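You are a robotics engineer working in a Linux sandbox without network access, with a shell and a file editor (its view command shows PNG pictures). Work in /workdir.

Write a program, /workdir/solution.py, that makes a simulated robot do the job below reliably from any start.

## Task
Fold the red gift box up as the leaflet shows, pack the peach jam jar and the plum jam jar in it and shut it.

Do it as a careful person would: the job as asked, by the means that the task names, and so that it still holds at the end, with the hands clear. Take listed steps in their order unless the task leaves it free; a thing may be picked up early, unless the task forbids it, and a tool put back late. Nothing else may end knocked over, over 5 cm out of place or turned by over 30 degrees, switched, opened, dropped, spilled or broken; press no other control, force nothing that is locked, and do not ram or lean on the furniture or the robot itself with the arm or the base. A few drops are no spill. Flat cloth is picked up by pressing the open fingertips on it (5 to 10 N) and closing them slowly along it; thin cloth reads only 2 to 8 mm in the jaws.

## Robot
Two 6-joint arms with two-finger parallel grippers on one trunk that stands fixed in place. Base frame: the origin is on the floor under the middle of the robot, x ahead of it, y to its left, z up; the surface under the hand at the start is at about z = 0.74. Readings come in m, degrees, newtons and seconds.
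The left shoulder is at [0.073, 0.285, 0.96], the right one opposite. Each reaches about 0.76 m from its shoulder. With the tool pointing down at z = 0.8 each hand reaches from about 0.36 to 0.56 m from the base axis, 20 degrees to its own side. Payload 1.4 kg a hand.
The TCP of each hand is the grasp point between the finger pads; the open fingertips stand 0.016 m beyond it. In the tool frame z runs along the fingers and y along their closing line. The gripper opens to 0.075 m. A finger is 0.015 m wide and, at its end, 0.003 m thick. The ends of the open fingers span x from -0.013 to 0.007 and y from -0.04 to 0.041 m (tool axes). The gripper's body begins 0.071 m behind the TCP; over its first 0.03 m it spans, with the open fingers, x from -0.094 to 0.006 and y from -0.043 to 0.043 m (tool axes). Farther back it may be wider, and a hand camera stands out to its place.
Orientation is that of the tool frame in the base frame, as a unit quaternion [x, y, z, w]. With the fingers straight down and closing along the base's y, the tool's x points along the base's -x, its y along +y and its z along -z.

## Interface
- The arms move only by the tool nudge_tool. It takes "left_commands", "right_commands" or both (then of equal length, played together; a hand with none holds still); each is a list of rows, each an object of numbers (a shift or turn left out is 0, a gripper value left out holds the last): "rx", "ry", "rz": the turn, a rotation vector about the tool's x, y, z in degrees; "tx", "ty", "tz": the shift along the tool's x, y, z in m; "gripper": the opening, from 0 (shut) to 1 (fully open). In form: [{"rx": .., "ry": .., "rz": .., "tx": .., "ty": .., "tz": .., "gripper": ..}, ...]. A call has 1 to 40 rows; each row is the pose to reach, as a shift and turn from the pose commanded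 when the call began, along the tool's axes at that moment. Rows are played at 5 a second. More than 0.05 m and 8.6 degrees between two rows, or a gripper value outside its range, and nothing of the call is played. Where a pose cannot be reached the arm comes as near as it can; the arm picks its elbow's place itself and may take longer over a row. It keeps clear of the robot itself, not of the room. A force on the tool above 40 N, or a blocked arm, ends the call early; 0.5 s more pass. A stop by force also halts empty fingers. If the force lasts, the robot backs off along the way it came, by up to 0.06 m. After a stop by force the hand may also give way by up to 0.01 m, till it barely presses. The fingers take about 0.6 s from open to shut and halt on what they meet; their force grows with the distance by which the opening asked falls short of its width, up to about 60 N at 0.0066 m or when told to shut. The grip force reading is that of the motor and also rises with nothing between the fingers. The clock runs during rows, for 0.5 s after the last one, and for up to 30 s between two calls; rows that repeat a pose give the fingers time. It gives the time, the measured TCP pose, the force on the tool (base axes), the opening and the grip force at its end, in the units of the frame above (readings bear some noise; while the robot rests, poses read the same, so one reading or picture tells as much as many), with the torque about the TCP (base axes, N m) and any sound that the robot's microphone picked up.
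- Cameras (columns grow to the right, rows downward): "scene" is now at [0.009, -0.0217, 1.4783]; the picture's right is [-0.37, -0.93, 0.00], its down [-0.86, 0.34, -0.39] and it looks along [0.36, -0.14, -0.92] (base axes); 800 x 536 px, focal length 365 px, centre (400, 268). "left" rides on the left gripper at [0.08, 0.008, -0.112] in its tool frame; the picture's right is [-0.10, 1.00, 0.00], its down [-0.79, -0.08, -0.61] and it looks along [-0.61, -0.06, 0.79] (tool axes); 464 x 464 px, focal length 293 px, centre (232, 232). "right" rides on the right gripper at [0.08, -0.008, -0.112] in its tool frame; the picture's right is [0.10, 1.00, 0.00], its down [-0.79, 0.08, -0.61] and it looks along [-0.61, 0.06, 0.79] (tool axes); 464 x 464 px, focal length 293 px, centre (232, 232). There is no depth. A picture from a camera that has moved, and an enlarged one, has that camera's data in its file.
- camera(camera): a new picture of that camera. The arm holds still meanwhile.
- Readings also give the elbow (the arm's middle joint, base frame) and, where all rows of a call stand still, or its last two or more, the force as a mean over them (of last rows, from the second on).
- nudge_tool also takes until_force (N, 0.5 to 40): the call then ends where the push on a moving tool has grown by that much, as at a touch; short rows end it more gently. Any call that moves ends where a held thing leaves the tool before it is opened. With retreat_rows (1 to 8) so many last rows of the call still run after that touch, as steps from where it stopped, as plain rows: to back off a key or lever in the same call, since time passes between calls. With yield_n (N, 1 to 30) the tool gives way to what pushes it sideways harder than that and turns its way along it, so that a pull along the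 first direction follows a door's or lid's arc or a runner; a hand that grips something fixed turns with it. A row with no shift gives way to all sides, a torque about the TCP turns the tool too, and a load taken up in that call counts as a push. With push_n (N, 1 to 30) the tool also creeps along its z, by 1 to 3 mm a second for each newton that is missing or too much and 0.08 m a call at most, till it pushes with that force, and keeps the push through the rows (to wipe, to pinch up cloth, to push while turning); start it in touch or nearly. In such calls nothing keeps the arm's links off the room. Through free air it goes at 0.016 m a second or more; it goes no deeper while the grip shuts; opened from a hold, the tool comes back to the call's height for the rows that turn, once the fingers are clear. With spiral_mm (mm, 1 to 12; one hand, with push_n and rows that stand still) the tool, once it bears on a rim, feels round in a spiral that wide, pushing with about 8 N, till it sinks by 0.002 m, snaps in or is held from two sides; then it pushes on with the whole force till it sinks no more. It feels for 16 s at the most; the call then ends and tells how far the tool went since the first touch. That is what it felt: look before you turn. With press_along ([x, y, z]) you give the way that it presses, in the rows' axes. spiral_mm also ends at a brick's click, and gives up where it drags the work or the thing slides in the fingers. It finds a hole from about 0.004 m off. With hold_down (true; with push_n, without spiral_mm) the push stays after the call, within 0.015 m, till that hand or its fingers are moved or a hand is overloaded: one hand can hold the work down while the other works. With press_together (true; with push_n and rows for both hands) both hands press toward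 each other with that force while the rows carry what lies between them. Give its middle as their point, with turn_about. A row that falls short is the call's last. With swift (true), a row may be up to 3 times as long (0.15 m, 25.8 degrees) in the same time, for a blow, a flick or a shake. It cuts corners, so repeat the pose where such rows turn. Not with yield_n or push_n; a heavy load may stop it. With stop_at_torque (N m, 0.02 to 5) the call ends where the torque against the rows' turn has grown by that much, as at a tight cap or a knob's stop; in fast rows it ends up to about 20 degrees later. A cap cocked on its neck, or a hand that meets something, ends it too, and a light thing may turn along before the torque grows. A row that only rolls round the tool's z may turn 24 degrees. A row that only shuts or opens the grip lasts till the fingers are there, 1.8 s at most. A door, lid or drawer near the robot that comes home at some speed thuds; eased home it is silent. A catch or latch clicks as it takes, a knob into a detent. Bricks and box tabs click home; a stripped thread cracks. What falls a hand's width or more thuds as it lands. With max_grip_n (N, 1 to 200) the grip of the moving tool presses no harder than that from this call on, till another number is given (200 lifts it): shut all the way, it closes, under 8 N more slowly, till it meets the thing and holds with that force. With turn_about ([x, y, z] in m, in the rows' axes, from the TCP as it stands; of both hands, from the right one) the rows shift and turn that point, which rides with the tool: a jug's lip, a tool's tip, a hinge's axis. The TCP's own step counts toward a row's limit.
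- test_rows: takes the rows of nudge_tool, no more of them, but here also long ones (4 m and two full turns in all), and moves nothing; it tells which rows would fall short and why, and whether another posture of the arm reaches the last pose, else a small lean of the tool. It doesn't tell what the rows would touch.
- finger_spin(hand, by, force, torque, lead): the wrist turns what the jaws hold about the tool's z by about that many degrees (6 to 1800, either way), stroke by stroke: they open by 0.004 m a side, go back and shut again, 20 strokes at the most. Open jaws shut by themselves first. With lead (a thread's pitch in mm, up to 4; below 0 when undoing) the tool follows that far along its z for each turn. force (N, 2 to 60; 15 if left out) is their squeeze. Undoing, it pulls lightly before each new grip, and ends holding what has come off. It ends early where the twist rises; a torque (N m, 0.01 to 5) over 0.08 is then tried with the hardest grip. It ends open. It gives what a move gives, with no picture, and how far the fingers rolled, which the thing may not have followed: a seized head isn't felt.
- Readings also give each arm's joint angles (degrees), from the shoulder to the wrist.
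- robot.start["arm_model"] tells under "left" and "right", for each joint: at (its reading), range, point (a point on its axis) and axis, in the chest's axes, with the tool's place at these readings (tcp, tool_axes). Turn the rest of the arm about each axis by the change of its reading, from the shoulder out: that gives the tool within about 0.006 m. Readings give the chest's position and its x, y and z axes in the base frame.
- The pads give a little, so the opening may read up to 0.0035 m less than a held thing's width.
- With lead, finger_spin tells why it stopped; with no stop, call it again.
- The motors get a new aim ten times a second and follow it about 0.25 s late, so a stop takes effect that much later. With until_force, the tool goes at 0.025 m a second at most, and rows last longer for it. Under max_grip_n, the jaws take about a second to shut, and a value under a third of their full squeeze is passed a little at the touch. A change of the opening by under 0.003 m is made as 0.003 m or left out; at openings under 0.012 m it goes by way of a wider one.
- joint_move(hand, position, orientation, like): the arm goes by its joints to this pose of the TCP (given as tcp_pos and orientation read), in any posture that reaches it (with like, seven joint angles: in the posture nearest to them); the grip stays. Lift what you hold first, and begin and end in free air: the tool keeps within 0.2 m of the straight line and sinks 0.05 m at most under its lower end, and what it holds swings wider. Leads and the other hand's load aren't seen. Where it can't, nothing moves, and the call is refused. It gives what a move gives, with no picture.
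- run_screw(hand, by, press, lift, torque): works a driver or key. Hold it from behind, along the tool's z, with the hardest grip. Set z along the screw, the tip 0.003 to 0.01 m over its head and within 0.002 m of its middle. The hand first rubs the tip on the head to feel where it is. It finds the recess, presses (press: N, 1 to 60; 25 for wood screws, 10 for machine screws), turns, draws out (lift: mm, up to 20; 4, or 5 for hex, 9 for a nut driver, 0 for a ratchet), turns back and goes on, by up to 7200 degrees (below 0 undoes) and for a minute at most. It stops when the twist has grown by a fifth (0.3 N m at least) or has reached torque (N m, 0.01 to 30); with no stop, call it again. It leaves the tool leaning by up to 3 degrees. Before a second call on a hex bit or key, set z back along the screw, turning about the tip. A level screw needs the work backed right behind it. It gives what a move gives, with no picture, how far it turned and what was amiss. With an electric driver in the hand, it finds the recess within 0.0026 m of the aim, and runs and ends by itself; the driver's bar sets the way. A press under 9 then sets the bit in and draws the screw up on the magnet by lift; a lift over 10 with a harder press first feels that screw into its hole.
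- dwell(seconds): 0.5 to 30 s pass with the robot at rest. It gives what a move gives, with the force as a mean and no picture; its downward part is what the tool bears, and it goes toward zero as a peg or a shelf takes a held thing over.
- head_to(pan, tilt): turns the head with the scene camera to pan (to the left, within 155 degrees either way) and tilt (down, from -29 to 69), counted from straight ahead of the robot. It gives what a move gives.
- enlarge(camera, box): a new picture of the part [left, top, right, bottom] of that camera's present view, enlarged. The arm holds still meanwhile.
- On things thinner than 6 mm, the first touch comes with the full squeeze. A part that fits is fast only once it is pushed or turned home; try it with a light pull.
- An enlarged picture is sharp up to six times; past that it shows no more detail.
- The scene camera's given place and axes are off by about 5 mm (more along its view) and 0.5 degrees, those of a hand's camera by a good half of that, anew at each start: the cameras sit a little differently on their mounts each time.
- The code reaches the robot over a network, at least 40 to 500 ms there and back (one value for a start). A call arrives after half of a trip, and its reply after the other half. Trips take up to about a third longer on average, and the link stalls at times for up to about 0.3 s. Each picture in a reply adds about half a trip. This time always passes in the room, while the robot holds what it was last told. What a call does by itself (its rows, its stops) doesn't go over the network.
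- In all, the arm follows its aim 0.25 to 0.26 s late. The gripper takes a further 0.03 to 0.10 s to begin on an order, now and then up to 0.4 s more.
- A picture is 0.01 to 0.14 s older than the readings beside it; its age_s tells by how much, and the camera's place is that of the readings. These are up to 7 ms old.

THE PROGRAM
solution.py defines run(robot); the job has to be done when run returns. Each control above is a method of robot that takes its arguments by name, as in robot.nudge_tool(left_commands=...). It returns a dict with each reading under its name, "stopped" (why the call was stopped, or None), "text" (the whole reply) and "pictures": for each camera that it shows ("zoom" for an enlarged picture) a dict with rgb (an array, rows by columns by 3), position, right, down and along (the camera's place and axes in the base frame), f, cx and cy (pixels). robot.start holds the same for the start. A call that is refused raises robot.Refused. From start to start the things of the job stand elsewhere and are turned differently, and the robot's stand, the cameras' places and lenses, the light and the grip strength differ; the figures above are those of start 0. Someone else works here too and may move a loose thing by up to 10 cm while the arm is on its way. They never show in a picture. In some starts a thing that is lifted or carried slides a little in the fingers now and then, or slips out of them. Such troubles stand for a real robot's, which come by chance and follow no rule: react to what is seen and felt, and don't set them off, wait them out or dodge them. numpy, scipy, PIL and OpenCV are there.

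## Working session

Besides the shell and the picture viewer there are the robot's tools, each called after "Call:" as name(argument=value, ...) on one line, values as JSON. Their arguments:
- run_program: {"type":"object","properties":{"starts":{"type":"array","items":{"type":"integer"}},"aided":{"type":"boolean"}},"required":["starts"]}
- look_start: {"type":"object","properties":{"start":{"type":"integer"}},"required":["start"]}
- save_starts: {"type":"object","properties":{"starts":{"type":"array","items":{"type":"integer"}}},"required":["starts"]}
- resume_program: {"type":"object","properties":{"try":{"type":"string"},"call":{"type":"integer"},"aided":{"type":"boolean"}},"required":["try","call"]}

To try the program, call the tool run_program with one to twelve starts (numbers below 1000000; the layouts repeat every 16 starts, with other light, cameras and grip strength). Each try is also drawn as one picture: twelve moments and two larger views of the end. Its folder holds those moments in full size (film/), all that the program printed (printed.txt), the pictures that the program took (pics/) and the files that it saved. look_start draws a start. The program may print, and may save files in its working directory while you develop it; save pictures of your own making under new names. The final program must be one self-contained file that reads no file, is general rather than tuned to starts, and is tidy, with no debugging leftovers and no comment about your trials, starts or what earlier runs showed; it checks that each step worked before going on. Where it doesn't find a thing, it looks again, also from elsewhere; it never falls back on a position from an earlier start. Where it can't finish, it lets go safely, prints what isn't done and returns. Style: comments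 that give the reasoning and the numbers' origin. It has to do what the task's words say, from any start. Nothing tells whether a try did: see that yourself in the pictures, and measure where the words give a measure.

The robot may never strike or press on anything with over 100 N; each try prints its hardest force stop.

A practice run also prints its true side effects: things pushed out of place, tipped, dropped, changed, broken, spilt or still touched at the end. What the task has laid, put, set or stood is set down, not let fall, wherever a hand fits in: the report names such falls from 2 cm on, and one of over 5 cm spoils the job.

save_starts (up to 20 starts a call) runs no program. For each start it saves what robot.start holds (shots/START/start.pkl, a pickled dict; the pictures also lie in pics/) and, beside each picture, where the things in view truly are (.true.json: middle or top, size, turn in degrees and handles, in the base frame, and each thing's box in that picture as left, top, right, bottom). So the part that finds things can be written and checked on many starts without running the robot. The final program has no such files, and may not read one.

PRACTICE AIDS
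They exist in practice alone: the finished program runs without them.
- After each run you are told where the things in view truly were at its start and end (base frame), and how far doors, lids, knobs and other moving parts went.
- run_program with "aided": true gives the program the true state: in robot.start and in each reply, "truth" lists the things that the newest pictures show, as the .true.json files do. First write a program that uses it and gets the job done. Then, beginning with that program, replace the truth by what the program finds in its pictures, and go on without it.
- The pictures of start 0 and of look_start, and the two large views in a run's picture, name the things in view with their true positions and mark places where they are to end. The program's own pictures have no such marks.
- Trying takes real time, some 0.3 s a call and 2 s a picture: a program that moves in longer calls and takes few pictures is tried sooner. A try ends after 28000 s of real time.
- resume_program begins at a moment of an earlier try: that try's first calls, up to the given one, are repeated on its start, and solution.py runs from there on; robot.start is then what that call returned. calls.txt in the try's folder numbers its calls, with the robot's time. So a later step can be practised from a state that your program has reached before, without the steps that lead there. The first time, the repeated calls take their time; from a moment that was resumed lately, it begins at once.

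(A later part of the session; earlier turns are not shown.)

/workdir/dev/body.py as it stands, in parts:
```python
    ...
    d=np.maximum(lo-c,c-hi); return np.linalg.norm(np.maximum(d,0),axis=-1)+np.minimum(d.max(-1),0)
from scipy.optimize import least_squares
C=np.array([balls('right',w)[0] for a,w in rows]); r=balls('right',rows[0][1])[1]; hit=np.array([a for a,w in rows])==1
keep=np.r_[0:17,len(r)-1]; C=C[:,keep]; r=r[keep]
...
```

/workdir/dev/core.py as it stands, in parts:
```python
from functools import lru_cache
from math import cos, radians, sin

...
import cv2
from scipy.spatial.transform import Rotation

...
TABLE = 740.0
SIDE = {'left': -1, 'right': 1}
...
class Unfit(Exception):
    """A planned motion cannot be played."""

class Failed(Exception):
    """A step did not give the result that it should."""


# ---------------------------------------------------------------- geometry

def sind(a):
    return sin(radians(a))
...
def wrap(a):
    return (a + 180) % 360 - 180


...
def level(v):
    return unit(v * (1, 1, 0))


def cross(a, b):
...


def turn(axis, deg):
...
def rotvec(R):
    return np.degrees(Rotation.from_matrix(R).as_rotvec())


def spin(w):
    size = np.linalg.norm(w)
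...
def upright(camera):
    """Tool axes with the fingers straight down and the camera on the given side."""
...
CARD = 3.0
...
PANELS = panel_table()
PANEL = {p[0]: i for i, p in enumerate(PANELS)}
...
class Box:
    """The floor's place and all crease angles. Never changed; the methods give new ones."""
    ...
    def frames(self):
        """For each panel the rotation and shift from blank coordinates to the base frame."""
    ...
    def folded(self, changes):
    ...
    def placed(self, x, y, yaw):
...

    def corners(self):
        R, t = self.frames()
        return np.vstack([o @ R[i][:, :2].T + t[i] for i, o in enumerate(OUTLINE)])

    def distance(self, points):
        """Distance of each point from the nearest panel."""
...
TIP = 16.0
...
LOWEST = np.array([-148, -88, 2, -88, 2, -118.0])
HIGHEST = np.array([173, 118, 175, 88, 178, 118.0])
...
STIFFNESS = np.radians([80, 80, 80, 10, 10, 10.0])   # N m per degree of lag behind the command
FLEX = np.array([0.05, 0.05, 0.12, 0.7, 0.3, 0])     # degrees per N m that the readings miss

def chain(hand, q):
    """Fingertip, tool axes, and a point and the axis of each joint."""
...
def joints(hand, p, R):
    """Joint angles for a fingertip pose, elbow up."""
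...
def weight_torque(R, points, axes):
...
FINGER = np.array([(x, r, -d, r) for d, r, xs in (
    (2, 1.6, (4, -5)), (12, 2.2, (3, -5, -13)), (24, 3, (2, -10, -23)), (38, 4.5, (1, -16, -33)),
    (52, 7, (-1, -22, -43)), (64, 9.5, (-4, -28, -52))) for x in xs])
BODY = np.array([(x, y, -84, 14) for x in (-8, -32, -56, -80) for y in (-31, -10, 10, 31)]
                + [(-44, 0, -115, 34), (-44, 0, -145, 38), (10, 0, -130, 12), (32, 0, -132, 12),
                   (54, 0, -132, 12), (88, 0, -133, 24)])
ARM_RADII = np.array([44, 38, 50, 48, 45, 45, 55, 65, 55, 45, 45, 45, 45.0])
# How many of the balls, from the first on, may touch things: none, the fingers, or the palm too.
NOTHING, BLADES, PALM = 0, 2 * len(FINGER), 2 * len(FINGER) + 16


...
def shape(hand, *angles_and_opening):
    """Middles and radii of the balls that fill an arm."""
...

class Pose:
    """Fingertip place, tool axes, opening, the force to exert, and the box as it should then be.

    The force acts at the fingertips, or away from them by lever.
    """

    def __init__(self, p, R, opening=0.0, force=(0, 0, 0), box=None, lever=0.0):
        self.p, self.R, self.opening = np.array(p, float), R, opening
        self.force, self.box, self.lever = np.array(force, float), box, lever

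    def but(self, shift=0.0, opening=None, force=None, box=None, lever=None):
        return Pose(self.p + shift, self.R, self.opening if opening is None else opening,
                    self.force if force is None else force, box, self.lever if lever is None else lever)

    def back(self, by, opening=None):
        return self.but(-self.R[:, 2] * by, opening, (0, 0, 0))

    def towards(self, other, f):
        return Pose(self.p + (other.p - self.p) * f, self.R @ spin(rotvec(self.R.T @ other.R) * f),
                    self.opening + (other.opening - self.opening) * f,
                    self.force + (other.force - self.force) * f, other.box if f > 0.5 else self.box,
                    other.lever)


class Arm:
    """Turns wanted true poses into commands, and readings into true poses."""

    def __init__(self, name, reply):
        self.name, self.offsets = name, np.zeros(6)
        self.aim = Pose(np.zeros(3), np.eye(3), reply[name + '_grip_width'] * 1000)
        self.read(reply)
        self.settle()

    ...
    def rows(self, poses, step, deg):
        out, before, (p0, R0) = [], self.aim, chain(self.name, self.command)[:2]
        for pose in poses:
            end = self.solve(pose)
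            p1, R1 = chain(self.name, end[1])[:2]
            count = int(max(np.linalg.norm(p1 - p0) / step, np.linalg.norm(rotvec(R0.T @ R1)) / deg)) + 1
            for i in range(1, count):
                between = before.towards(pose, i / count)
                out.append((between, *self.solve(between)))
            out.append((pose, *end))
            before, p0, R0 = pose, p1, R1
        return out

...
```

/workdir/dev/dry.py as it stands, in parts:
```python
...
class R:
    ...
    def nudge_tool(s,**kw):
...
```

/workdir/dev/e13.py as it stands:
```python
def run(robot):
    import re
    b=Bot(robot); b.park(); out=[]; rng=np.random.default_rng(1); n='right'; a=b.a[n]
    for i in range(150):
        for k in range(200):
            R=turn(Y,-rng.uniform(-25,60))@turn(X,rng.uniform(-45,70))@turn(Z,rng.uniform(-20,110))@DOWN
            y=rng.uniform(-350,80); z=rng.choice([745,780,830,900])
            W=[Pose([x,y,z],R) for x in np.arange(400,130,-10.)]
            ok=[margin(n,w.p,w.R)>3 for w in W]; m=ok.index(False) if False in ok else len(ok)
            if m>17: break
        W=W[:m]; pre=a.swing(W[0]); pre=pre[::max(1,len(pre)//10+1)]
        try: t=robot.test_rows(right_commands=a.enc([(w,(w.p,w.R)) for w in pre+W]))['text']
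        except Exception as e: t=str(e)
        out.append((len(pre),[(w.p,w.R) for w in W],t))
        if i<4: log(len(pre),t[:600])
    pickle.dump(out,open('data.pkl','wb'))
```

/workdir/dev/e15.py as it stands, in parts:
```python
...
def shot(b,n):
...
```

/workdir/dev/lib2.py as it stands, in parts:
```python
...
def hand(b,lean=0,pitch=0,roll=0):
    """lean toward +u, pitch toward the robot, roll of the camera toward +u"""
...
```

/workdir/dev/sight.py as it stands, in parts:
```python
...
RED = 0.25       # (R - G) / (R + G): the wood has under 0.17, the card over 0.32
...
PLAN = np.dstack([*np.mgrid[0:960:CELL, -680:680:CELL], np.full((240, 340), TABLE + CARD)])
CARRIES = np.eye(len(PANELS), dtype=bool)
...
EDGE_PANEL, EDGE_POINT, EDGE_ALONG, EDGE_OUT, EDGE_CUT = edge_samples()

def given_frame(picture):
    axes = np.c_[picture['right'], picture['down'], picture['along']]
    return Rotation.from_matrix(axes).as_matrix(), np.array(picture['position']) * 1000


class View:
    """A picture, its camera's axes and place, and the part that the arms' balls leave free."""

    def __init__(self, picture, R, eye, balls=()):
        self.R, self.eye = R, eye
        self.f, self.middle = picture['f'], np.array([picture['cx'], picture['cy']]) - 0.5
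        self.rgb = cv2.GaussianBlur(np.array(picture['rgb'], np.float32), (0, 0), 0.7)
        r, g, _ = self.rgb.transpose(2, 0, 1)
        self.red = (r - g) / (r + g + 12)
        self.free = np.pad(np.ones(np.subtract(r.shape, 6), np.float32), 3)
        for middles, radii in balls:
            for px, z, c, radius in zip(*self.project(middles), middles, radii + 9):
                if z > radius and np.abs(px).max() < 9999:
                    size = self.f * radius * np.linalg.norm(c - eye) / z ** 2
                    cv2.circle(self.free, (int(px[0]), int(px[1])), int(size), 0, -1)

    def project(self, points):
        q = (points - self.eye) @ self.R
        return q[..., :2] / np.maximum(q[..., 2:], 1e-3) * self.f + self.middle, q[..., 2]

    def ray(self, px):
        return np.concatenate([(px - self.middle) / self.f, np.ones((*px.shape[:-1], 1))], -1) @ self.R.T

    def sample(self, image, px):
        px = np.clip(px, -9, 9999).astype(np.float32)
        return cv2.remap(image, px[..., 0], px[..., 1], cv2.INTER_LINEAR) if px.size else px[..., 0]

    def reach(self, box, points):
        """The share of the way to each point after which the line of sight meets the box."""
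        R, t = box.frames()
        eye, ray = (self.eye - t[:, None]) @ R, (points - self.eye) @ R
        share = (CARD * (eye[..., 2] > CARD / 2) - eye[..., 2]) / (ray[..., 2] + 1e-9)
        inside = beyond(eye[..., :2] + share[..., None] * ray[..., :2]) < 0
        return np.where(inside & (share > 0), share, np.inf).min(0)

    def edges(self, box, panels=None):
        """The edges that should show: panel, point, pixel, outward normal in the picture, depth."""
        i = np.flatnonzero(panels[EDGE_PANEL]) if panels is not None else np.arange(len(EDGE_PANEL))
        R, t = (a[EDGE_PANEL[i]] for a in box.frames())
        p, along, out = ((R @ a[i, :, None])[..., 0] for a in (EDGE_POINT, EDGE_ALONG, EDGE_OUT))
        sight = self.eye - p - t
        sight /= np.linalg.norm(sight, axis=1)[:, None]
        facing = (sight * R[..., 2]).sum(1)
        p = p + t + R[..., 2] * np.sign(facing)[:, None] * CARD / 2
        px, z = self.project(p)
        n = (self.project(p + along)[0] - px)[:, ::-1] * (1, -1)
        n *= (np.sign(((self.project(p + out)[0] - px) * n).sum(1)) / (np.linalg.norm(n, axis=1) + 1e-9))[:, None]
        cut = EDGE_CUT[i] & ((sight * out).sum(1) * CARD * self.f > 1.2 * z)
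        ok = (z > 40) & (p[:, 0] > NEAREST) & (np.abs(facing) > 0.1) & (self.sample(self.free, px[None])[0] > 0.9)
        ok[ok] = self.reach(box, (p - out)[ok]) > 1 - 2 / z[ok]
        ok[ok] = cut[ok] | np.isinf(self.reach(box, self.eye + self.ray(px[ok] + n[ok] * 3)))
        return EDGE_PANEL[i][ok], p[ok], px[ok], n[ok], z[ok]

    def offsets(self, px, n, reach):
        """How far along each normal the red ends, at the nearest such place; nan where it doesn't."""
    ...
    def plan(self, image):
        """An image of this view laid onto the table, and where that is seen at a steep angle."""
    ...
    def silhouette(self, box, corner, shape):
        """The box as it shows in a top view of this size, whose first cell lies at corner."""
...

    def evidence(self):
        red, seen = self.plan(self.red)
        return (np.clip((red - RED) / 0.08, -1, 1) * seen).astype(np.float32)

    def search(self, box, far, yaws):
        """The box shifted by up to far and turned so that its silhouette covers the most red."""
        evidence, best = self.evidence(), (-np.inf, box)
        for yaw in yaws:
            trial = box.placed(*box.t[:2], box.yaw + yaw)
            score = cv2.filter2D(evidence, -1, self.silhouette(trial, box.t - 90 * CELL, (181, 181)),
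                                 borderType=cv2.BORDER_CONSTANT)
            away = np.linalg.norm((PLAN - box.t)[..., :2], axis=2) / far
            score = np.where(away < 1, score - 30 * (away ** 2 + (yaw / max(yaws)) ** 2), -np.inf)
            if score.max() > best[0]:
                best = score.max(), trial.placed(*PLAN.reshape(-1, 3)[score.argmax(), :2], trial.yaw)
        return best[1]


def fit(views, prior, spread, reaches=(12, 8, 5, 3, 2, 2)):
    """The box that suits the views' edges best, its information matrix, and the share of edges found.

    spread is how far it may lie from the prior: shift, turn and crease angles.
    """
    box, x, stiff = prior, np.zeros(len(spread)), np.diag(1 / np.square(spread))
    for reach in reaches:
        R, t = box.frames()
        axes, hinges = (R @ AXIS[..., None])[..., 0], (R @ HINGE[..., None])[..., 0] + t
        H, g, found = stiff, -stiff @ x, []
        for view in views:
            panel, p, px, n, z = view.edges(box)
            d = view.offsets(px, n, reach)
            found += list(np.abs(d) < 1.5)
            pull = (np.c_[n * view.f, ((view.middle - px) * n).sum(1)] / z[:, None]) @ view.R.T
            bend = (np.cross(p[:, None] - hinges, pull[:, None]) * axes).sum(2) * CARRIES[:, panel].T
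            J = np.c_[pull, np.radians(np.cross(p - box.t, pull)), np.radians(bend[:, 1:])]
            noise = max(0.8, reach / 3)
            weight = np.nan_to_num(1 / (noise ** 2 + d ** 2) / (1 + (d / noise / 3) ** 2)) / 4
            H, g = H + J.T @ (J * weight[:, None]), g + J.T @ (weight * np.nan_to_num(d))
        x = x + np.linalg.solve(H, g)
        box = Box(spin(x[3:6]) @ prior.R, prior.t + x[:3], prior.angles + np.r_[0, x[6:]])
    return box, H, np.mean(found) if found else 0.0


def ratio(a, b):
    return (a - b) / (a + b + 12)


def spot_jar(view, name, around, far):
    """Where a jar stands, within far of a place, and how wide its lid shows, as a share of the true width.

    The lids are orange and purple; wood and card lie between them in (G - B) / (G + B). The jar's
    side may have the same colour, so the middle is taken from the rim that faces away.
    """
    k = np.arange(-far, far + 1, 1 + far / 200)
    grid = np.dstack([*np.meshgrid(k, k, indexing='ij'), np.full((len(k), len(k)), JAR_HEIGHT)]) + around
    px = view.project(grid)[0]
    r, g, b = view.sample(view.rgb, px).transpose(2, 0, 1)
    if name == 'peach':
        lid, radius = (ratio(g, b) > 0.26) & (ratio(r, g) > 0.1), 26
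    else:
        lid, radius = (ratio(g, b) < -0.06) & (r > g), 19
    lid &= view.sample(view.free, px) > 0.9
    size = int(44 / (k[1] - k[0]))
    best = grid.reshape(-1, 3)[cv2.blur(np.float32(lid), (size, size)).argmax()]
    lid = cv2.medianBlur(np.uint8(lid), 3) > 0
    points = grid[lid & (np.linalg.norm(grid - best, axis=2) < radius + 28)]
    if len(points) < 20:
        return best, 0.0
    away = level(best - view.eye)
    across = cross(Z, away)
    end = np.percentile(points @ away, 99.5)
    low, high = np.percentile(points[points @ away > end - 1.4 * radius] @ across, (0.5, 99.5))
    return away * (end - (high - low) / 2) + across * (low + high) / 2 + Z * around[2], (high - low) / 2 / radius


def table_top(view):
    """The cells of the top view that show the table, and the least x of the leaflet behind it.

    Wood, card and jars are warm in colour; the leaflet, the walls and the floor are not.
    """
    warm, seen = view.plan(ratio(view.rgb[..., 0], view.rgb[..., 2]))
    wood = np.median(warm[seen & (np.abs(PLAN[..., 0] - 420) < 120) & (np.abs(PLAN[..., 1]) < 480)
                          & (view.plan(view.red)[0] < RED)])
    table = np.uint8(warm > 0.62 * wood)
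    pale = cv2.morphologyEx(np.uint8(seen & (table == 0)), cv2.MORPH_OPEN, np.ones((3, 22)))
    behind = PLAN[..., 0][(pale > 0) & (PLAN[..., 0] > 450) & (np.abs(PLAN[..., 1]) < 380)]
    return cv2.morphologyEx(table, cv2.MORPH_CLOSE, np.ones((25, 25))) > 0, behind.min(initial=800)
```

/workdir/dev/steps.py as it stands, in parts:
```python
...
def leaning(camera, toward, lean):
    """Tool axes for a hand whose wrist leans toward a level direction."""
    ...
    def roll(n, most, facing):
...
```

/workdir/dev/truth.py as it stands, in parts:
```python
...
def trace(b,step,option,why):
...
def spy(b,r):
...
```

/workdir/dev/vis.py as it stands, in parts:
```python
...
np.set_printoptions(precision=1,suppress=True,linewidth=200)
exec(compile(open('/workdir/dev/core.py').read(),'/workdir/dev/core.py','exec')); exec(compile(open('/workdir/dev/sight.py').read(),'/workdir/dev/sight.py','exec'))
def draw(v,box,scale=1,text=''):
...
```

```bash
cd /workdir && mkdir -p dev/old && cp dev/core.py dev/steps.py dev/sight.py dev/truth.py dev/old/ && mv dev/e[0-9]*.py dev/lib[0-9].py dev/m[1-4].py dev/old/ && python3 - <<'E'
s=open('dev/core.py').read()
i=s.index('class Arm:')
head=s[:i].replace("FLEX = np.array([0.05, 0.05, 0.12, 0.7, 0.3, 0])     #","FLEX = np.array([0.05, 0.05, 0.07, 0.55, 0.9, 0])    #")
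head=head.replace('''class Failed(Exception):
    """A step did not give the result that it should."""
''','''class Failed(Exception):
    """A step did not give the result that it should."""


class Moved(Exception):
    """A thing is no longer where the step was planned for."""
''')
head=head.replace('''# How many of the balls, from the first on, may touch things: none, the fingers, or the palm too.
NOTHING, BLADES, PALM = 0, 2 * len(FINGER), 2 * len(FINGER) + 16
''','''# How many of the balls, from the first on, may touch things: none, fingers, palm too, whole hand.
NOTHING, BLADES = 0, 2 * len(FINGER)
PALM, HAND = BLADES + 16, BLADES + len(BODY)
''')
head=head.replace('from functools import lru_cache\n','import re\nfrom collections import Counter\nfrom functools import lru_cache\n').replace('from scipy.spatial','from scipy.optimize import least_squares\nfrom scipy.spatial')
head=head.replace('''    def corners(self):''','''    def apart(self, other):
        """How far the floor's corners lie from those of another box, at the most."""
        return np.linalg.norm(self.t - other.t) + 110 * radians(abs(wrap(self.yaw - other.yaw)))

    def corners(self):''')
arm='''def given_frame(picture):
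    axes = np.c_[picture['right'], picture['down'], picture['along']]
    return Rotation.from_matrix(axes).as_matrix(), np.array(picture['position']) * 1000


# What an arm's readings may be off by, as mean and spread: the six joints' zeros, the shoulder's
# shift and tilt, and the shift and turn of the hand camera on its mount.
ERROR_MEAN = np.r_[np.zeros(10), -0.8, np.zeros(6)]
ERROR_SPREAD = np.r_[[2.0] * 6, 15, 8, 5, 0.4, 0.6, [2.8] * 3, [0.3] * 3]
UNLOADED = Pose(np.zeros(3), np.eye(3))


class Arm:
    """Turns wanted true poses into commands, and readings into true poses."""

    def __init__(self, name, start):
        self.name, self.shots, self.holding = name, [], False
        self.aim = UNLOADED.but(opening=start[name + '_grip_width'] * 1000)
        self.adopt(ERROR_MEAN)
        self.read(start)
        self.settle()
        (p, R), (axes, eye) = chain(name, self.q)[:2], given_frame(start['pictures'][name])
        self.mount = R.T @ axes, R.T @ (eye - p)

    def adopt(self, errors):
        shoulder = np.array([60, -300 * SIDE[self.name], 960])
        self.errors, self.tilt = errors, spin((*errors[9:11], 0))
        self.shift = errors[6:9] + shoulder - self.tilt @ shoulder

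    def place(self, q):
        p, R = chain(self.name, q)[:2]
        return self.tilt @ p + self.shift, self.tilt @ R

    def angles(self, pose):
        return joints(self.name, self.tilt.T @ (pose.p - self.shift), self.tilt.T @ pose.R)

    def balls(self, q, opening):
        middles, radii = shape(self.name, *q, opening)
        return middles @ self.tilt.T + self.shift, radii

    def deflection(self, q, pose):
        """What the true joint angles have over the read ones, and the joints' load."""
        p, R, points, axes = chain(self.name, q)
        load = np.cross(axes, p + pose.lever - points) @ pose.force / 1000
        return self.errors[:6] + FLEX * (weight_torque(R, points, axes) - load), load

    def true(self, q, pose=UNLOADED):
        return q + self.deflection(q, pose)[0]

    def read(self, reply):
        R = Rotation.from_quat(reply[self.name + '_orientation']).as_matrix()
        self.q = joints(self.name, np.array(reply[self.name + '_tcp_pos']) * 1000 + R[:, 2] * TIP, R)
        self.force = np.array(reply[self.name + '_wrist_force'])
        self.width = reply[self.name + '_grip_width'] * 1000
        self.p, self.R = self.place(self.true(self.q, self.aim))

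    def settle(self, command=None):
        """Takes note of a command that was not given in rows; after a stop it is the measured pose."""
        self.command = self.q if command is None else command
        self.aim = Pose(*self.place(self.true(self.command)), self.aim.opening)

    def reading(self, picture):
        """The joint readings at which a picture of the hand camera was taken."""
        axes, eye = given_frame(picture)
        R = axes @ self.mount[0].T
        return joints(self.name, eye - R @ self.mount[1], R)

    def camera(self, q):
        p, R = self.place(self.true(q))
        return R @ self.mount[0] @ spin(self.errors[14:]), p + R @ (self.mount[1] + self.errors[11:14])

    def calibrate(self):
        """Finds the errors with which the hand camera would have seen the blank where it truly lay.

        A shot holds the readings, the blank as seen from the camera, the true blank, and weights.
        """

        def misfit(errors):
            self.adopt(errors)
            parts = [(errors - ERROR_MEAN) / ERROR_SPREAD]
            for q, seen, true, weights in self.shots:
                R, eye = self.camera(q)
                off = weights @ np.r_[eye + R @ seen.t - true.t, rotvec(R @ seen.R @ true.R.T)]
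                size = off @ off / 15 + 1e-9   # a shot that fits badly counts for less
                parts.append(off * np.sqrt(np.log1p(size) / size))
            return np.concatenate(parts)

        self.adopt(least_squares(misfit, self.errors, x_scale=ERROR_SPREAD, max_nfev=10, ftol=1e-3).x)
        self.settle(self.command)

    def solve(self, pose):
        """True and commanded joint angles, and the lag by which the soft joints exert the force."""
        q = self.angles(pose)
        extra, load = self.deflection(q, pose)
        return q, q - extra + load / STIFFNESS, load / STIFFNESS

    def rows(self, poses, step, deg):
        out, before, (p0, R0) = [], self.aim, chain(self.name, self.command)[:2]
        for pose in poses:
            end = self.solve(pose)
            p1, R1 = chain(self.name, end[1])[:2]
            count = int(max(np.linalg.norm(p1 - p0) / step, np.linalg.norm(rotvec(R0.T @ R1)) / deg)) + 1
            for i in range(1, count):
                between = before.towards(pose, i / count)
                out.append((between, *self.solve(between)))
            out.append((pose, *end))
            before, p0, R0 = pose, p1, R1
        return out

    def encode(self, rows):
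        p0, R0 = chain(self.name, self.command)[:2]
        out = []
        for pose, _, command, _ in rows:
            p, R = chain(self.name, command)[:2]
            shift = R0.T @ (p - R[:, 2] * TIP - p0 + R0[:, 2] * TIP) / 1000
            values = (*shift, *rotvec(R0.T @ R), np.clip(pose.opening / 75, 0, 1))
            out.append(dict(zip(('tx', 'ty', 'tz', 'rx', 'ry', 'rz', 'gripper'), map(float, values))))
        return out

    def swing(self, poses):
        """Way points that join the poses by turning the joints evenly."""
        out, q0 = [], self.angles(self.aim)
        for pose in poses:
            q1 = self.angles(pose)
            count = int((np.abs(q1 - q0) / (5, 5, 5, 6, 6, 7)).max()) + 1
            out += [Pose(*self.place(q0 + (q1 - q0) * i / count), pose.opening) for i in range(1, count + 1)]
            q0 = q1
        return out


PARK = {name: Pose((270, -470 * s, 955), upright(turn(Z, -20 * s) @ -X)) for name, s in SIDE.items()}
JAR_RADIUS, JAR_HEIGHT = 27.0, 42.0


class Bot:
    """Both arms and what is known of the table. Every step is rehearsed before it is played."""

    def __init__(self, robot):
        self.robot, self.reply = robot, robot.start
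        self.arms = {name: Arm(name, robot.start) for name in SIDE}
        self.box, self.jars, self.room, self.overview = None, {}, None, None
        self.margin = 0        # added to every clearance while the arms are not yet calibrated
        self.rehearsing = False
        self.clicks = 0
        self.failures = Counter()

    def first(self, step, options):
        """Plays step(*option) with the first option that passes a quick and a full rehearsal.

        Options that have failed when they were played come last.
        """
        why, mode = 'no option', self.rehearsing
        for i in sorted(range(len(options)), key=lambda i: self.failures[step.__qualname__, i]):
            saved = [dict(vars(a)) for a in self.arms.values()], self.box, self.jars
            for self.rehearsing in [mode] if mode else ['quick', 'full']:
                try:
                    result, why = step(*options[i]), None
                except Unfit as error:
                    why = str(error)
                if mode and not why:
                    return result
                for arm, state in zip(self.arms.values(), saved[0]):
                    vars(arm).update(state)
                self.box, self.jars = saved[1:]
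                if why:
                    break
            self.rehearsing = mode
            trace(self, step, options[i], why)
            if not why:
                try:
                    return step(*options[i])
                except Failed:
                    self.failures[step.__qualname__, i] += 1
                    raise
        raise Unfit(why)

    def check(self, state, moving, box, touch):
        """Raises Unfit if the arms in this state would meet anything."""
        slack = 0 if self.rehearsing else 1
        true = {n: self.arms[n].balls(q, pose.opening) for n, (pose, q, _, _) in state.items()}
        told = {n: shape(n, *command, pose.opening) for n, (pose, _, command, _) in state.items()}
        for n in moving:
            _, _, command, lag = state[n]
            if min((command - LOWEST).min(), (HIGHEST - command).min()) < 4 - 4 * slack:
                raise Unfit('joint limit')
            # The robot keeps commanded poses off its base plate and the hand off the upper arm.
            c, r = told[n]
            for x, z, share in ((158, 888, 0.85), (132, 915, 1)):
                gap = np.hypot(np.maximum(c[:-9, 0] - x, 0), np.maximum(c[:-9, 2] - z, 0)) - share * r[:-9]
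                if gap.min() < -8 * slack:
                    raise Unfit('own body')
            if not self.rehearsing:
                continue
            if between((c[:HAND], r[:HAND]), (c[-5:], r[-5:])) < 15:
                raise Unfit('own shoulder')
            # A joint that lags by some 12 degrees counts as blocked.
            if np.abs(lag).max() > 10.6:
                raise Unfit('wrist load')
            c, r = true[n][0][touch:], true[n][1][touch:] + self.margin
            if (c[:, 2] - r).min() < TABLE + 2:
                raise Unfit('table')
            if (c[:, 0] + r - 0.2 * (c[:, 2] - TABLE)).max() > self.room:
                raise Unfit('leaflet')
            if (box.distance(c) - r).min() < (0.5 if touch else 4):
                raise Unfit('box')
            for jar in self.jars.values():
                beside = np.hypot(*(c - jar)[:, :2].T) - JAR_RADIUS
                if (np.hypot(np.maximum(beside, 0), np.maximum(c[:, 2] - jar[2] - JAR_HEIGHT, 0)) - r).min() < 5:
                    raise Unfit('jar')
        if min(between(*true.values()), between(*told.values())) < 8 - 16 * slack:
            raise Unfit('other arm')

    def move(self, paths, step=20, deg=6, touch=BLADES, **options):
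        """Plays a list of poses for each hand named in paths, in step with each other."""
        if self.rehearsing:
            step, deg = (40, 15) if touch else (25, 12)
        rows = {n: self.arms[n].rows(poses, step, deg) for n, poses in paths.items()}
        count = max(len(r) for r in rows.values())
        rows = {n: r + r[-1:] * (count - len(r)) for n, r in rows.items()}
        state = {n: (a.aim, a.angles(a.aim), a.command, 0) for n, a in self.arms.items()}
        box = self.box
        for i in range(count):
            for n in rows:
                state[n] = rows[n][i]
                box = state[n][0].box or box
            self.check(state, rows, box, touch)
        for i in range(0, count, 40):
            part = {n: r[i:i + 40] for n, r in rows.items()}
            orders = {} if self.rehearsing else {n + '_commands': self.arms[n].encode(r) for n, r in part.items()}
            for n, r in part.items():
                arm = self.arms[n]
                arm.aim, arm.command = r[-1][0].but(), r[-1][2]
                arm.p, arm.R, arm.width = arm.aim.p, arm.aim.R, max(arm.aim.opening, CARD)
            if not orders:
                continue
            self.note(self.robot.nudge_tool(**orders, **options))
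            stopped, text = self.reply['stopped'], self.reply['text']
            if stopped or 'out of reach' in text:
                for n in SIDE if stopped else part:
                    self.arms[n].settle()
                # Card that was merely between the fingers may leave them; the move then goes on.
                lost = re.search(r'row (\\d+) \\((\\w+) hand\\): the held thing left', text)
                if not lost or self.arms[lost[2]].holding:
                    raise Failed(stopped or 'the arm fell short')
                rest = {n: [row[0] for row in rows.get(n, [])[i + int(lost[1]):]] or [state[n][0]] for n in SIDE}
                self.move(rest, step, deg, touch, **options)
                break
        self.box = box

    def note(self, reply):
        self.reply = reply
        self.clicks += ''.join(re.findall('heard:.*', reply['text'])).count('click')
        for arm in self.arms.values():
            arm.read(reply)
        spy(self, reply)

    def go(self, n, poses, **options):
        self.move({n: poses}, **options)

    def travel(self, n, goal):
        """Takes a free hand through the air, over whatever is in the way."""
        arm, out = self.arms[n], -Y * SIDE[n]
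        if self.rehearsing == 'quick':
            arm.aim, arm.command = goal, arm.solve(goal)[1]
            return self.go(n, [goal], touch=NOTHING)
        here = arm.aim.but(opening=min(arm.aim.opening, goal.opening), force=(0, 0, 0))
        routes = [[goal], [goal.but(Z * 35), goal], [here.but(Z * 45), goal.but(Z * 45), goal],
                  [here.back(40), goal.back(40), goal], [here.back(40), goal.but(out * 90 + Z * 40), goal],
                  [here.but(out * 90 + Z * 40), goal.but(Z * 35), goal],
                  [here.but(out * 110 + Z * 20), goal.but(out * 110 + Z * 20), goal],
                  [here.but(Z * 60), PARK[n], goal.back(50), goal],
                  [here.back(50), PARK[n], goal.but(out * 90 + Z * 30), goal]]
        self.first(lambda via: self.go(n, arm.swing(via), step=48, deg=8.3, touch=NOTHING), [(r,) for r in routes])

    def park(self, *names):
        for n in names or SIDE:
            if np.linalg.norm(self.arms[n].aim.p - PARK[n].p) > 30:
                self.travel(n, PARK[n])

    def home(self):
        """Lets the robot itself take both hands from free air to their places of rest."""
        waiting = sorted(SIDE, key=lambda n: self.arms[n].p[1] * SIDE[n]) * 2
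        while waiting:
            n = waiting.pop(0)
            q = self.arms[n].solve(PARK[n])[1]
            p, R = chain(n, q)[:2]
            try:
                self.note(self.robot.joint_move(hand=n, position=((p - R[:, 2] * TIP) / 1000).tolist(),
                                                orientation=Rotation.from_matrix(R).as_quat().tolist(),
                                                like=[float(a) for a in (*q[:2], 0, *q[2:])]))
            except self.robot.Refused:
                continue
            self.arms[n].settle(None if self.reply['stopped'] else q)
            if not self.reply['stopped'] and n in waiting:
                waiting.remove(n)
'''
arm=arm.replace('''                between = before.towards(pose, i / count)
                out.append((between, *self.solve(between)))''','''                inner = before.towards(pose, i / count)
                out.append((inner, *self.solve(inner)))''')
head=head.replace('''class Pose:''','''def between(one, other):
    """The narrowest gap between two sets of balls."""
    (a, ra), (b, rb) = one, other
    return (np.linalg.norm(a[:, None] - b, axis=2) - ra[:, None] - rb).min()


class Pose:''')
open('dev/core.py','w').write(head+arm)

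s=open('dev/sight.py').read()
a=s.index('def given_frame'); b=s.index('class View'); s=s[:a]+s[b:]
s=s.replace('''    def edges(self, box, panels=None):
        """The edges that should show: panel, point, pixel, outward normal in the picture, depth."""
        i = np.flatnonzero(panels[EDGE_PANEL]) if panels is not None else np.arange(len(EDGE_PANEL))
        R, t = (a[EDGE_PANEL[i]] for a in box.frames())
        p, along, out = ((R @ a[i, :, None])[..., 0] for a in (EDGE_POINT, EDGE_ALONG, EDGE_OUT))
''','''    def edges(self, box):
        """The edges that should show: panel, point, pixel, outward normal in the picture, depth."""
        R, t = (a[EDGE_PANEL] for a in box.frames())
        p, along, out = ((R @ a[..., None])[..., 0] for a in (EDGE_POINT, EDGE_ALONG, EDGE_OUT))
''').replace('EDGE_CUT[i] &','EDGE_CUT &').replace('EDGE_PANEL[i][ok]','EDGE_PANEL[ok]')
s=s.replace('''    def evidence(self):
        red, seen = self.plan(self.red)
        return (np.clip((red - RED) / 0.08, -1, 1) * seen).astype(np.float32)
''','''    @cached_property
    def evidence(self):
        """The top view's cells: 1 where they show red, -1 where not, 0 where they are hidden."""
        red, seen = self.plan(self.red)
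        return (np.clip((red - RED) / 0.08, -1, 1) * seen).astype(np.float32)

    def score(self, box):
        """How well a box explains the picture, by its edges and by its silhouette."""
        _, _, px, n, _ = self.edges(box)
        edges = np.nan_to_num(1 - np.abs(self.offsets(px, n, 4)) / 2.5, nan=-1).sum()
        return edges + 0.2 * (self.silhouette(box, PLAN[0, 0], PLAN.shape[:2]) * self.evidence).sum()

    def sweep(self, box, name, angles):
        """The box with the best of these angles at one crease; of equally good ones the nearest."""
        return max((box.folded({name: a}) for a in angles),
                   key=lambda trial: self.score(trial) - 0.05 * abs(trial[name] - box[name]))
''').replace('evidence, best = self.evidence(), (-np.inf, box)','best = -np.inf, box').replace('cv2.filter2D(evidence,','cv2.filter2D(self.evidence,')
s=s.replace('''def fit(views, prior, spread, reaches=(12, 8, 5, 3, 2, 2)):
    """The box that suits the views' edges best, its information matrix, and the share of edges found.
''','''def fit(view, prior, spread, reaches=(12, 8, 5, 3, 2, 2)):
    """The box that suits the view's edges best, its covariance, and which of its edges were found.
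''')
a=s.index('        H, g, found = stiff'); b=s.index('def ratio')
s=s[:a]+'''        panel, p, px, n, z = view.edges(box)
        d = view.offsets(px, n, reach)
        pull = (np.c_[n * view.f, ((view.middle - px) * n).sum(1)] / z[:, None]) @ view.R.T
        bend = (np.cross(p[:, None] - hinges, pull[:, None]) * axes).sum(2) * CARRIES[:, panel].T
        J = np.c_[pull, np.radians(np.cross(p - box.t, pull)), np.radians(bend[:, 1:])]
        noise = max(0.8, reach / 3)
        weight = np.nan_to_num(1 / (noise ** 2 + d ** 2) / (1 + (d / noise / 3) ** 2)) / 4
        covariance = np.linalg.inv(stiff + J.T @ (J * weight[:, None]))
        x = x + covariance @ (J.T @ (weight * np.nan_to_num(d)) - stiff @ x)
        box = Box(spin(x[3:6]) @ prior.R, prior.t + x[:3], prior.angles + np.r_[0, x[6:]])
    return box, covariance, np.abs(d) < 1.5


def spread(shift, rise, tilt, yaw, crease):
    return np.r_[shift, shift, rise, tilt, tilt, yaw, np.full(len(PANELS) - 1, crease)]


def track(view, box, doubtful):
    """The box as a view shows it, starting from what was expected, and the share of its edges found.

    The doubtful creases may have any angle; the others are near the expected ones.
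    """
    lying = spread(8, 0.2, 0.2, 3, 3)
    box = fit(view, view.search(box, 130, range(-30, 31, 3)), lying)[0]
    for name in doubtful:
        box = view.sweep(box, name, np.arange(-60, 181, 2.5))
    box, _, found = fit(view, box, lying, (8, 5, 3, 2, 2))
    return box.placed(*box.t[:2], box.yaw), found.sum() / (len(found) + 10)


'''+s[b:]
s=s.replace('def fit(view, prior, spread,','def fit(view, prior, sigma,').replace('    spread is how far','    sigma is how far').replace('np.zeros(len(spread)), np.diag(1 / np.square(spread))','np.zeros(len(sigma)), np.diag(1 / np.square(sigma))')
a=s.index('def spot_jar')
s=s[:a]+'''def spot_jar(view, name, around, far):
    """Where a jar stands, within far of a place, and how plainly it shows, from 0 to 1.

    Each lid has a round label, 41 mm wide, orange or purple, inside a gold rim. The jar's side has
    much the same colour, but only on the near side of the lid.
    """
    cell = 1 + far // 150
    k = np.arange(-far - 50, far + 51, cell)
    grid = np.dstack([*np.meshgrid(k, k, indexing='ij'), np.full((len(k), len(k)), JAR_HEIGHT)]) + around
    px, z = view.project(grid)
    r, g, b = view.sample(view.rgb, px).transpose(2, 0, 1)
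    red, yellow = ratio(r, g), ratio(g, b)
    if name == 'peach':
        label = np.minimum((red - 0.13) / 0.08, (yellow - 0.16) / 0.12)
    else:
        label = np.minimum(red / 0.1, -yellow / 0.12)
    label = np.float32(np.clip(label, 0, 1) * (view.sample(view.free, px) > 0.9) * (z > 40))
    offset = np.mgrid[-(48 // cell):48 // cell + 1, -(48 // cell):48 // cell + 1] * cell
    radius, best = np.hypot(*offset), around
    for _ in range(2):
        behind = np.tensordot(level(best - view.eye)[:2], offset, 1) > radius / 2
        disc, rim = radius < 20.5, (radius > 21.5) & (radius < np.where(behind, 44, 26))
        score = cv2.filter2D(label, -1, disc / disc.sum() - rim / rim.sum(), borderType=cv2.BORDER_CONSTANT)
        best = grid.reshape(-1, 3)[score.argmax()] - Z * JAR_HEIGHT
    return best, score.max()


def leaflet_x(view):
    """The least x of the leaflet. Wood, card and jars are warm in colour; the leaflet is not."""
    warm, seen = view.plan(ratio(view.rgb[..., 0], view.rgb[..., 2]))
    x, y = PLAN[..., 0], np.abs(PLAN[..., 1])
    wood = np.median(warm[seen & (np.abs(x - 420) < 120) & (y < 480) & (view.evidence < 0)])
    pale = cv2.morphologyEx(np.uint8(seen & (warm < 0.62 * wood)), cv2.MORPH_OPEN, np.ones((3, 22)))
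    return x[(pale > 0) & (x > 450) & (y < 380)].min(initial=800)


# ---------------------------------------------------------------- looking

def masks(b):
    return [arm.balls(arm.true(arm.q, arm.aim), arm.width) for arm in b.arms.values()]


def scene_view(b):
    picture = b.robot.camera(camera='scene')['pictures']['scene']
    frame = (b.overview.R, b.overview.eye) if b.overview else given_frame(picture)
    b.overview = View(picture, *frame, masks(b))
    return b.overview


def close_up(b, box):
    """An enlarged picture of the box and a hand's width around it."""
    px = b.overview.project(box.corners())[0]
    size = b.overview.red.shape[::-1]
    corners = np.clip([px.min(0) - 18, px.max(0) + 18], 0, size).astype(int)
    picture = b.robot.enlarge(camera='scene', box=corners.ravel().tolist())['pictures']['zoom']
    return View(picture, b.overview.R, b.overview.eye, masks(b))


def hand_view(b, n):
    """A picture of a hand's camera, and the joint readings that go with it."""
    picture = b.robot.camera(camera=n)['pictures'][n]
    q = b.arms[n].reading(picture)
    return View(picture, *b.arms[n].camera(q), masks(b)), q


def look(b, *doubtful):
    """Measures the box. If it fits the picture badly, every crease is doubted and it is sought anew."""
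    if b.rehearsing:
        return
    for attempt in range(3):
        expected = b.box
        b.box, share = track(close_up(b, b.box), b.box, doubtful)
        if share < 0.55:
            doubtful = list(PANEL)[1:]
        elif b.box.apart(expected) < 30:
            return


def confirm(b):
    """Makes sure, just before the first touch, that nobody has moved the box meanwhile."""
    if not b.rehearsing:
        planned = b.box
        seen, share = track(close_up(b, planned), planned, ())
        if seen.apart(planned) > 7 and share > 0.4:
            b.box = seen
            raise Moved('the box has been moved')


def find_jars(b, names):
    """Looks for the jars from above; one that doesn't show there, with both hand cameras too."""
    views = [scene_view(b)]
    for name in names:
        for attempt in range(3):
            if attempt == len(views):
                views.append(hand_view(b, list(SIDE)[attempt - 1])[0])
            place, plain = spot_jar(views[attempt], name, np.array([400, 0, TABLE]), 560)
            if plain > 0.22:
                b.jars = {**b.jars, name: place}
                break
        else:
            raise Failed('the %s jar is not to be seen' % name)


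def survey(b):
    """Finds the flat blank, and corrects the scene camera's place so that it lies level on the table."""
    for tilt in (60, 52, 67):
        b.robot.head_to(pan=0, tilt=tilt)
        b.overview = None
        rough = scene_view(b).search(Box(np.eye(3), (400, 0, TABLE)), 400, range(-180, 180, 6))
        seen, _, found = fit(close_up(b, rough), rough, spread(15, 8, 0.7, 4, 0.01), (20, 12, 8, 5, 3, 2, 2))
        if found.sum() > 120 and found.mean() > 0.6:
            break
    else:
        raise Failed('the blank is not to be seen')
    b.box = seen.placed(*seen.t[:2], seen.yaw)
    view, righting = b.overview, b.box.R @ seen.R.T
    view.R, view.eye = righting @ view.R, b.box.t + righting @ (view.eye - seen.t)
    b.room = leaflet_x(scene_view(b))


# Heading, pitch and lean of the right hand for the pictures by which an arm is calibrated.
POSTURES = ((0, 0, 0), (0, 35, 0), (45, 20, -25), (95, 0, 25), (100, 25, 0), (0, 20, 30),
            (-45, 30, 20), (-90, 30, 0), (-100, 0, -25), (0, 40, -25))


def calibrate(b, postures):
    """Measures each arm's errors: its camera looks at the blank, whose place is known, from all sides."""

    def shoot(n, R, target, height):
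        arm, ray = b.arms[n], R @ turn(Y, np.interp(R[2, 0], (-0.77, -0.34), (0, -30))) @ Z
        pose = Pose(target + ray / ray[2] * height - R @ arm.mount[1], R)
        if not (pose.p[2] > TABLE + 65 and 230 < pose.p[0] < 500 and -300 < pose.p[1] * SIDE[n] < 120):
            raise Unfit('outside the work space')
        b.travel(n, pose)
        if b.rehearsing:
            return
        view, q = hand_view(b, n)
        seen, covariance, found = fit(view, view.search(b.box, 70, range(-9, 10, 3)), spread(20, 15, 4, 4, 0.01),
                                      (25, 18, 12, 8, 5, 3, 2, 2))
        if found.sum() > 55 and found.mean() > 0.5:
            # The arm model itself is good to 0.3 mm and 0.07 degrees at the fingertips.
            lever = np.eye(6)
            lever[:3, 3:] = np.radians(np.cross(np.eye(3), b.box.t - pose.p)).T
            covariance = covariance[:6, :6] + lever @ np.diag([0.3 ** 2] * 3 + [0.07 ** 2] * 3) @ lever.T
            arm.shots.append((q, Box(view.R.T @ seen.R, view.R.T @ (seen.t - view.eye)), b.box,
                              np.linalg.inv(np.linalg.cholesky(covariance))))
            arm.calibrate()
        shot(b, n, view, seen, found)

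    for n, s in SIDE.items():
        arm = b.arms[n]
        before, kept = b.box, len(arm.shots)
        targets = before.corners()[::6] * (0.6, 0.6, 0) + before.corners().mean(0) * (0.4, 0.4, 0) + Z * TABLE
        for k, (heading, pitch, lean) in enumerate(postures):
            camera = turn(Z, heading * s) @ -X
            R = turn(camera, lean * s) @ leaning(camera, camera, pitch)
            try:
                b.first(shoot, [(n, R, target, height) for height in (210, 250, 290)
                                for target in np.roll(targets, 7 * (k + kept), 0)])
            except (Unfit, Failed):
                continue
        b.park(n)
        look(b)
        if b.box.apart(before) > 3:
            del arm.shots[kept:]
            arm.calibrate()
            raise Moved('the blank has been moved')
'''
open('dev/sight.py','w').write(s)
s=open('dev/core.py').read().replace('import lru_cache','import cached_property, lru_cache'); open('dev/core.py','w').write(s)
E
grep -n "def leaning" -A3 dev/steps.py; ls dev/ck; ls runs/053_start2/pics runs/049_start2/pics | tr '\n' ' '
```

```text
5:def leaning(camera, toward, lean):
6-    """Tool axes for a hand whose wrist leans toward a level direction."""
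7-    return turn(cross(Z, toward), lean) @ upright(camera)
8-
13_ear.pkl
13_jars.pkl
13_side.pkl
2_back.pkl
2_bears.pkl
2_ear.pkl
2_fears.pkl
2_front.pkl
2_jars.pkl
2_packed.pkl
2_shut.pkl
2_side.pkl
2_side1.pkl
2_side1b.pkl
2_side2.pkl
2_square.pkl
2_walls.pkl
runs/049_start2/pics: 086_scene.json 086_scene.png 087_scene.json 087_scene.png 101_scene.json 101_scene.png 116_scene.json 116_scene.png 130_scene.json 130_scene.png 144_scene.json 144_scene.png 155_scene.json 155_scene.png 171_scene.json 171_scene.png 176_scene.json 176_scene.png 184_scene.json 184_scene.png 190_zoom.json 190_zoom.png 192_zoom.json 192_zoom.png 194_zoom.json 194_zoom.png 196_zoom.json 196_zoom.png 198_zoom.json 198_zoom.png 201_zoom.json 201_zoom.png 203_zoom.json 203_zoom.png 206_scene.json 206_scene.png 207_scene.json 207_scene.png  runs/053_start2/pics: 211_scene.json 211_scene.png 230_zoom.json 230_zoom.png 238_scene.json 238_scene.png 239_zoom.json 239_zoom.png 244_scene.json 244_scene.png 245_zoom.json 245_zoom.png 254_scene.json 254_scene.png 263_scene.json 263_scene.png 264_zoom.json 264_zoom.png 269_scene.json 269_scene.png 
```

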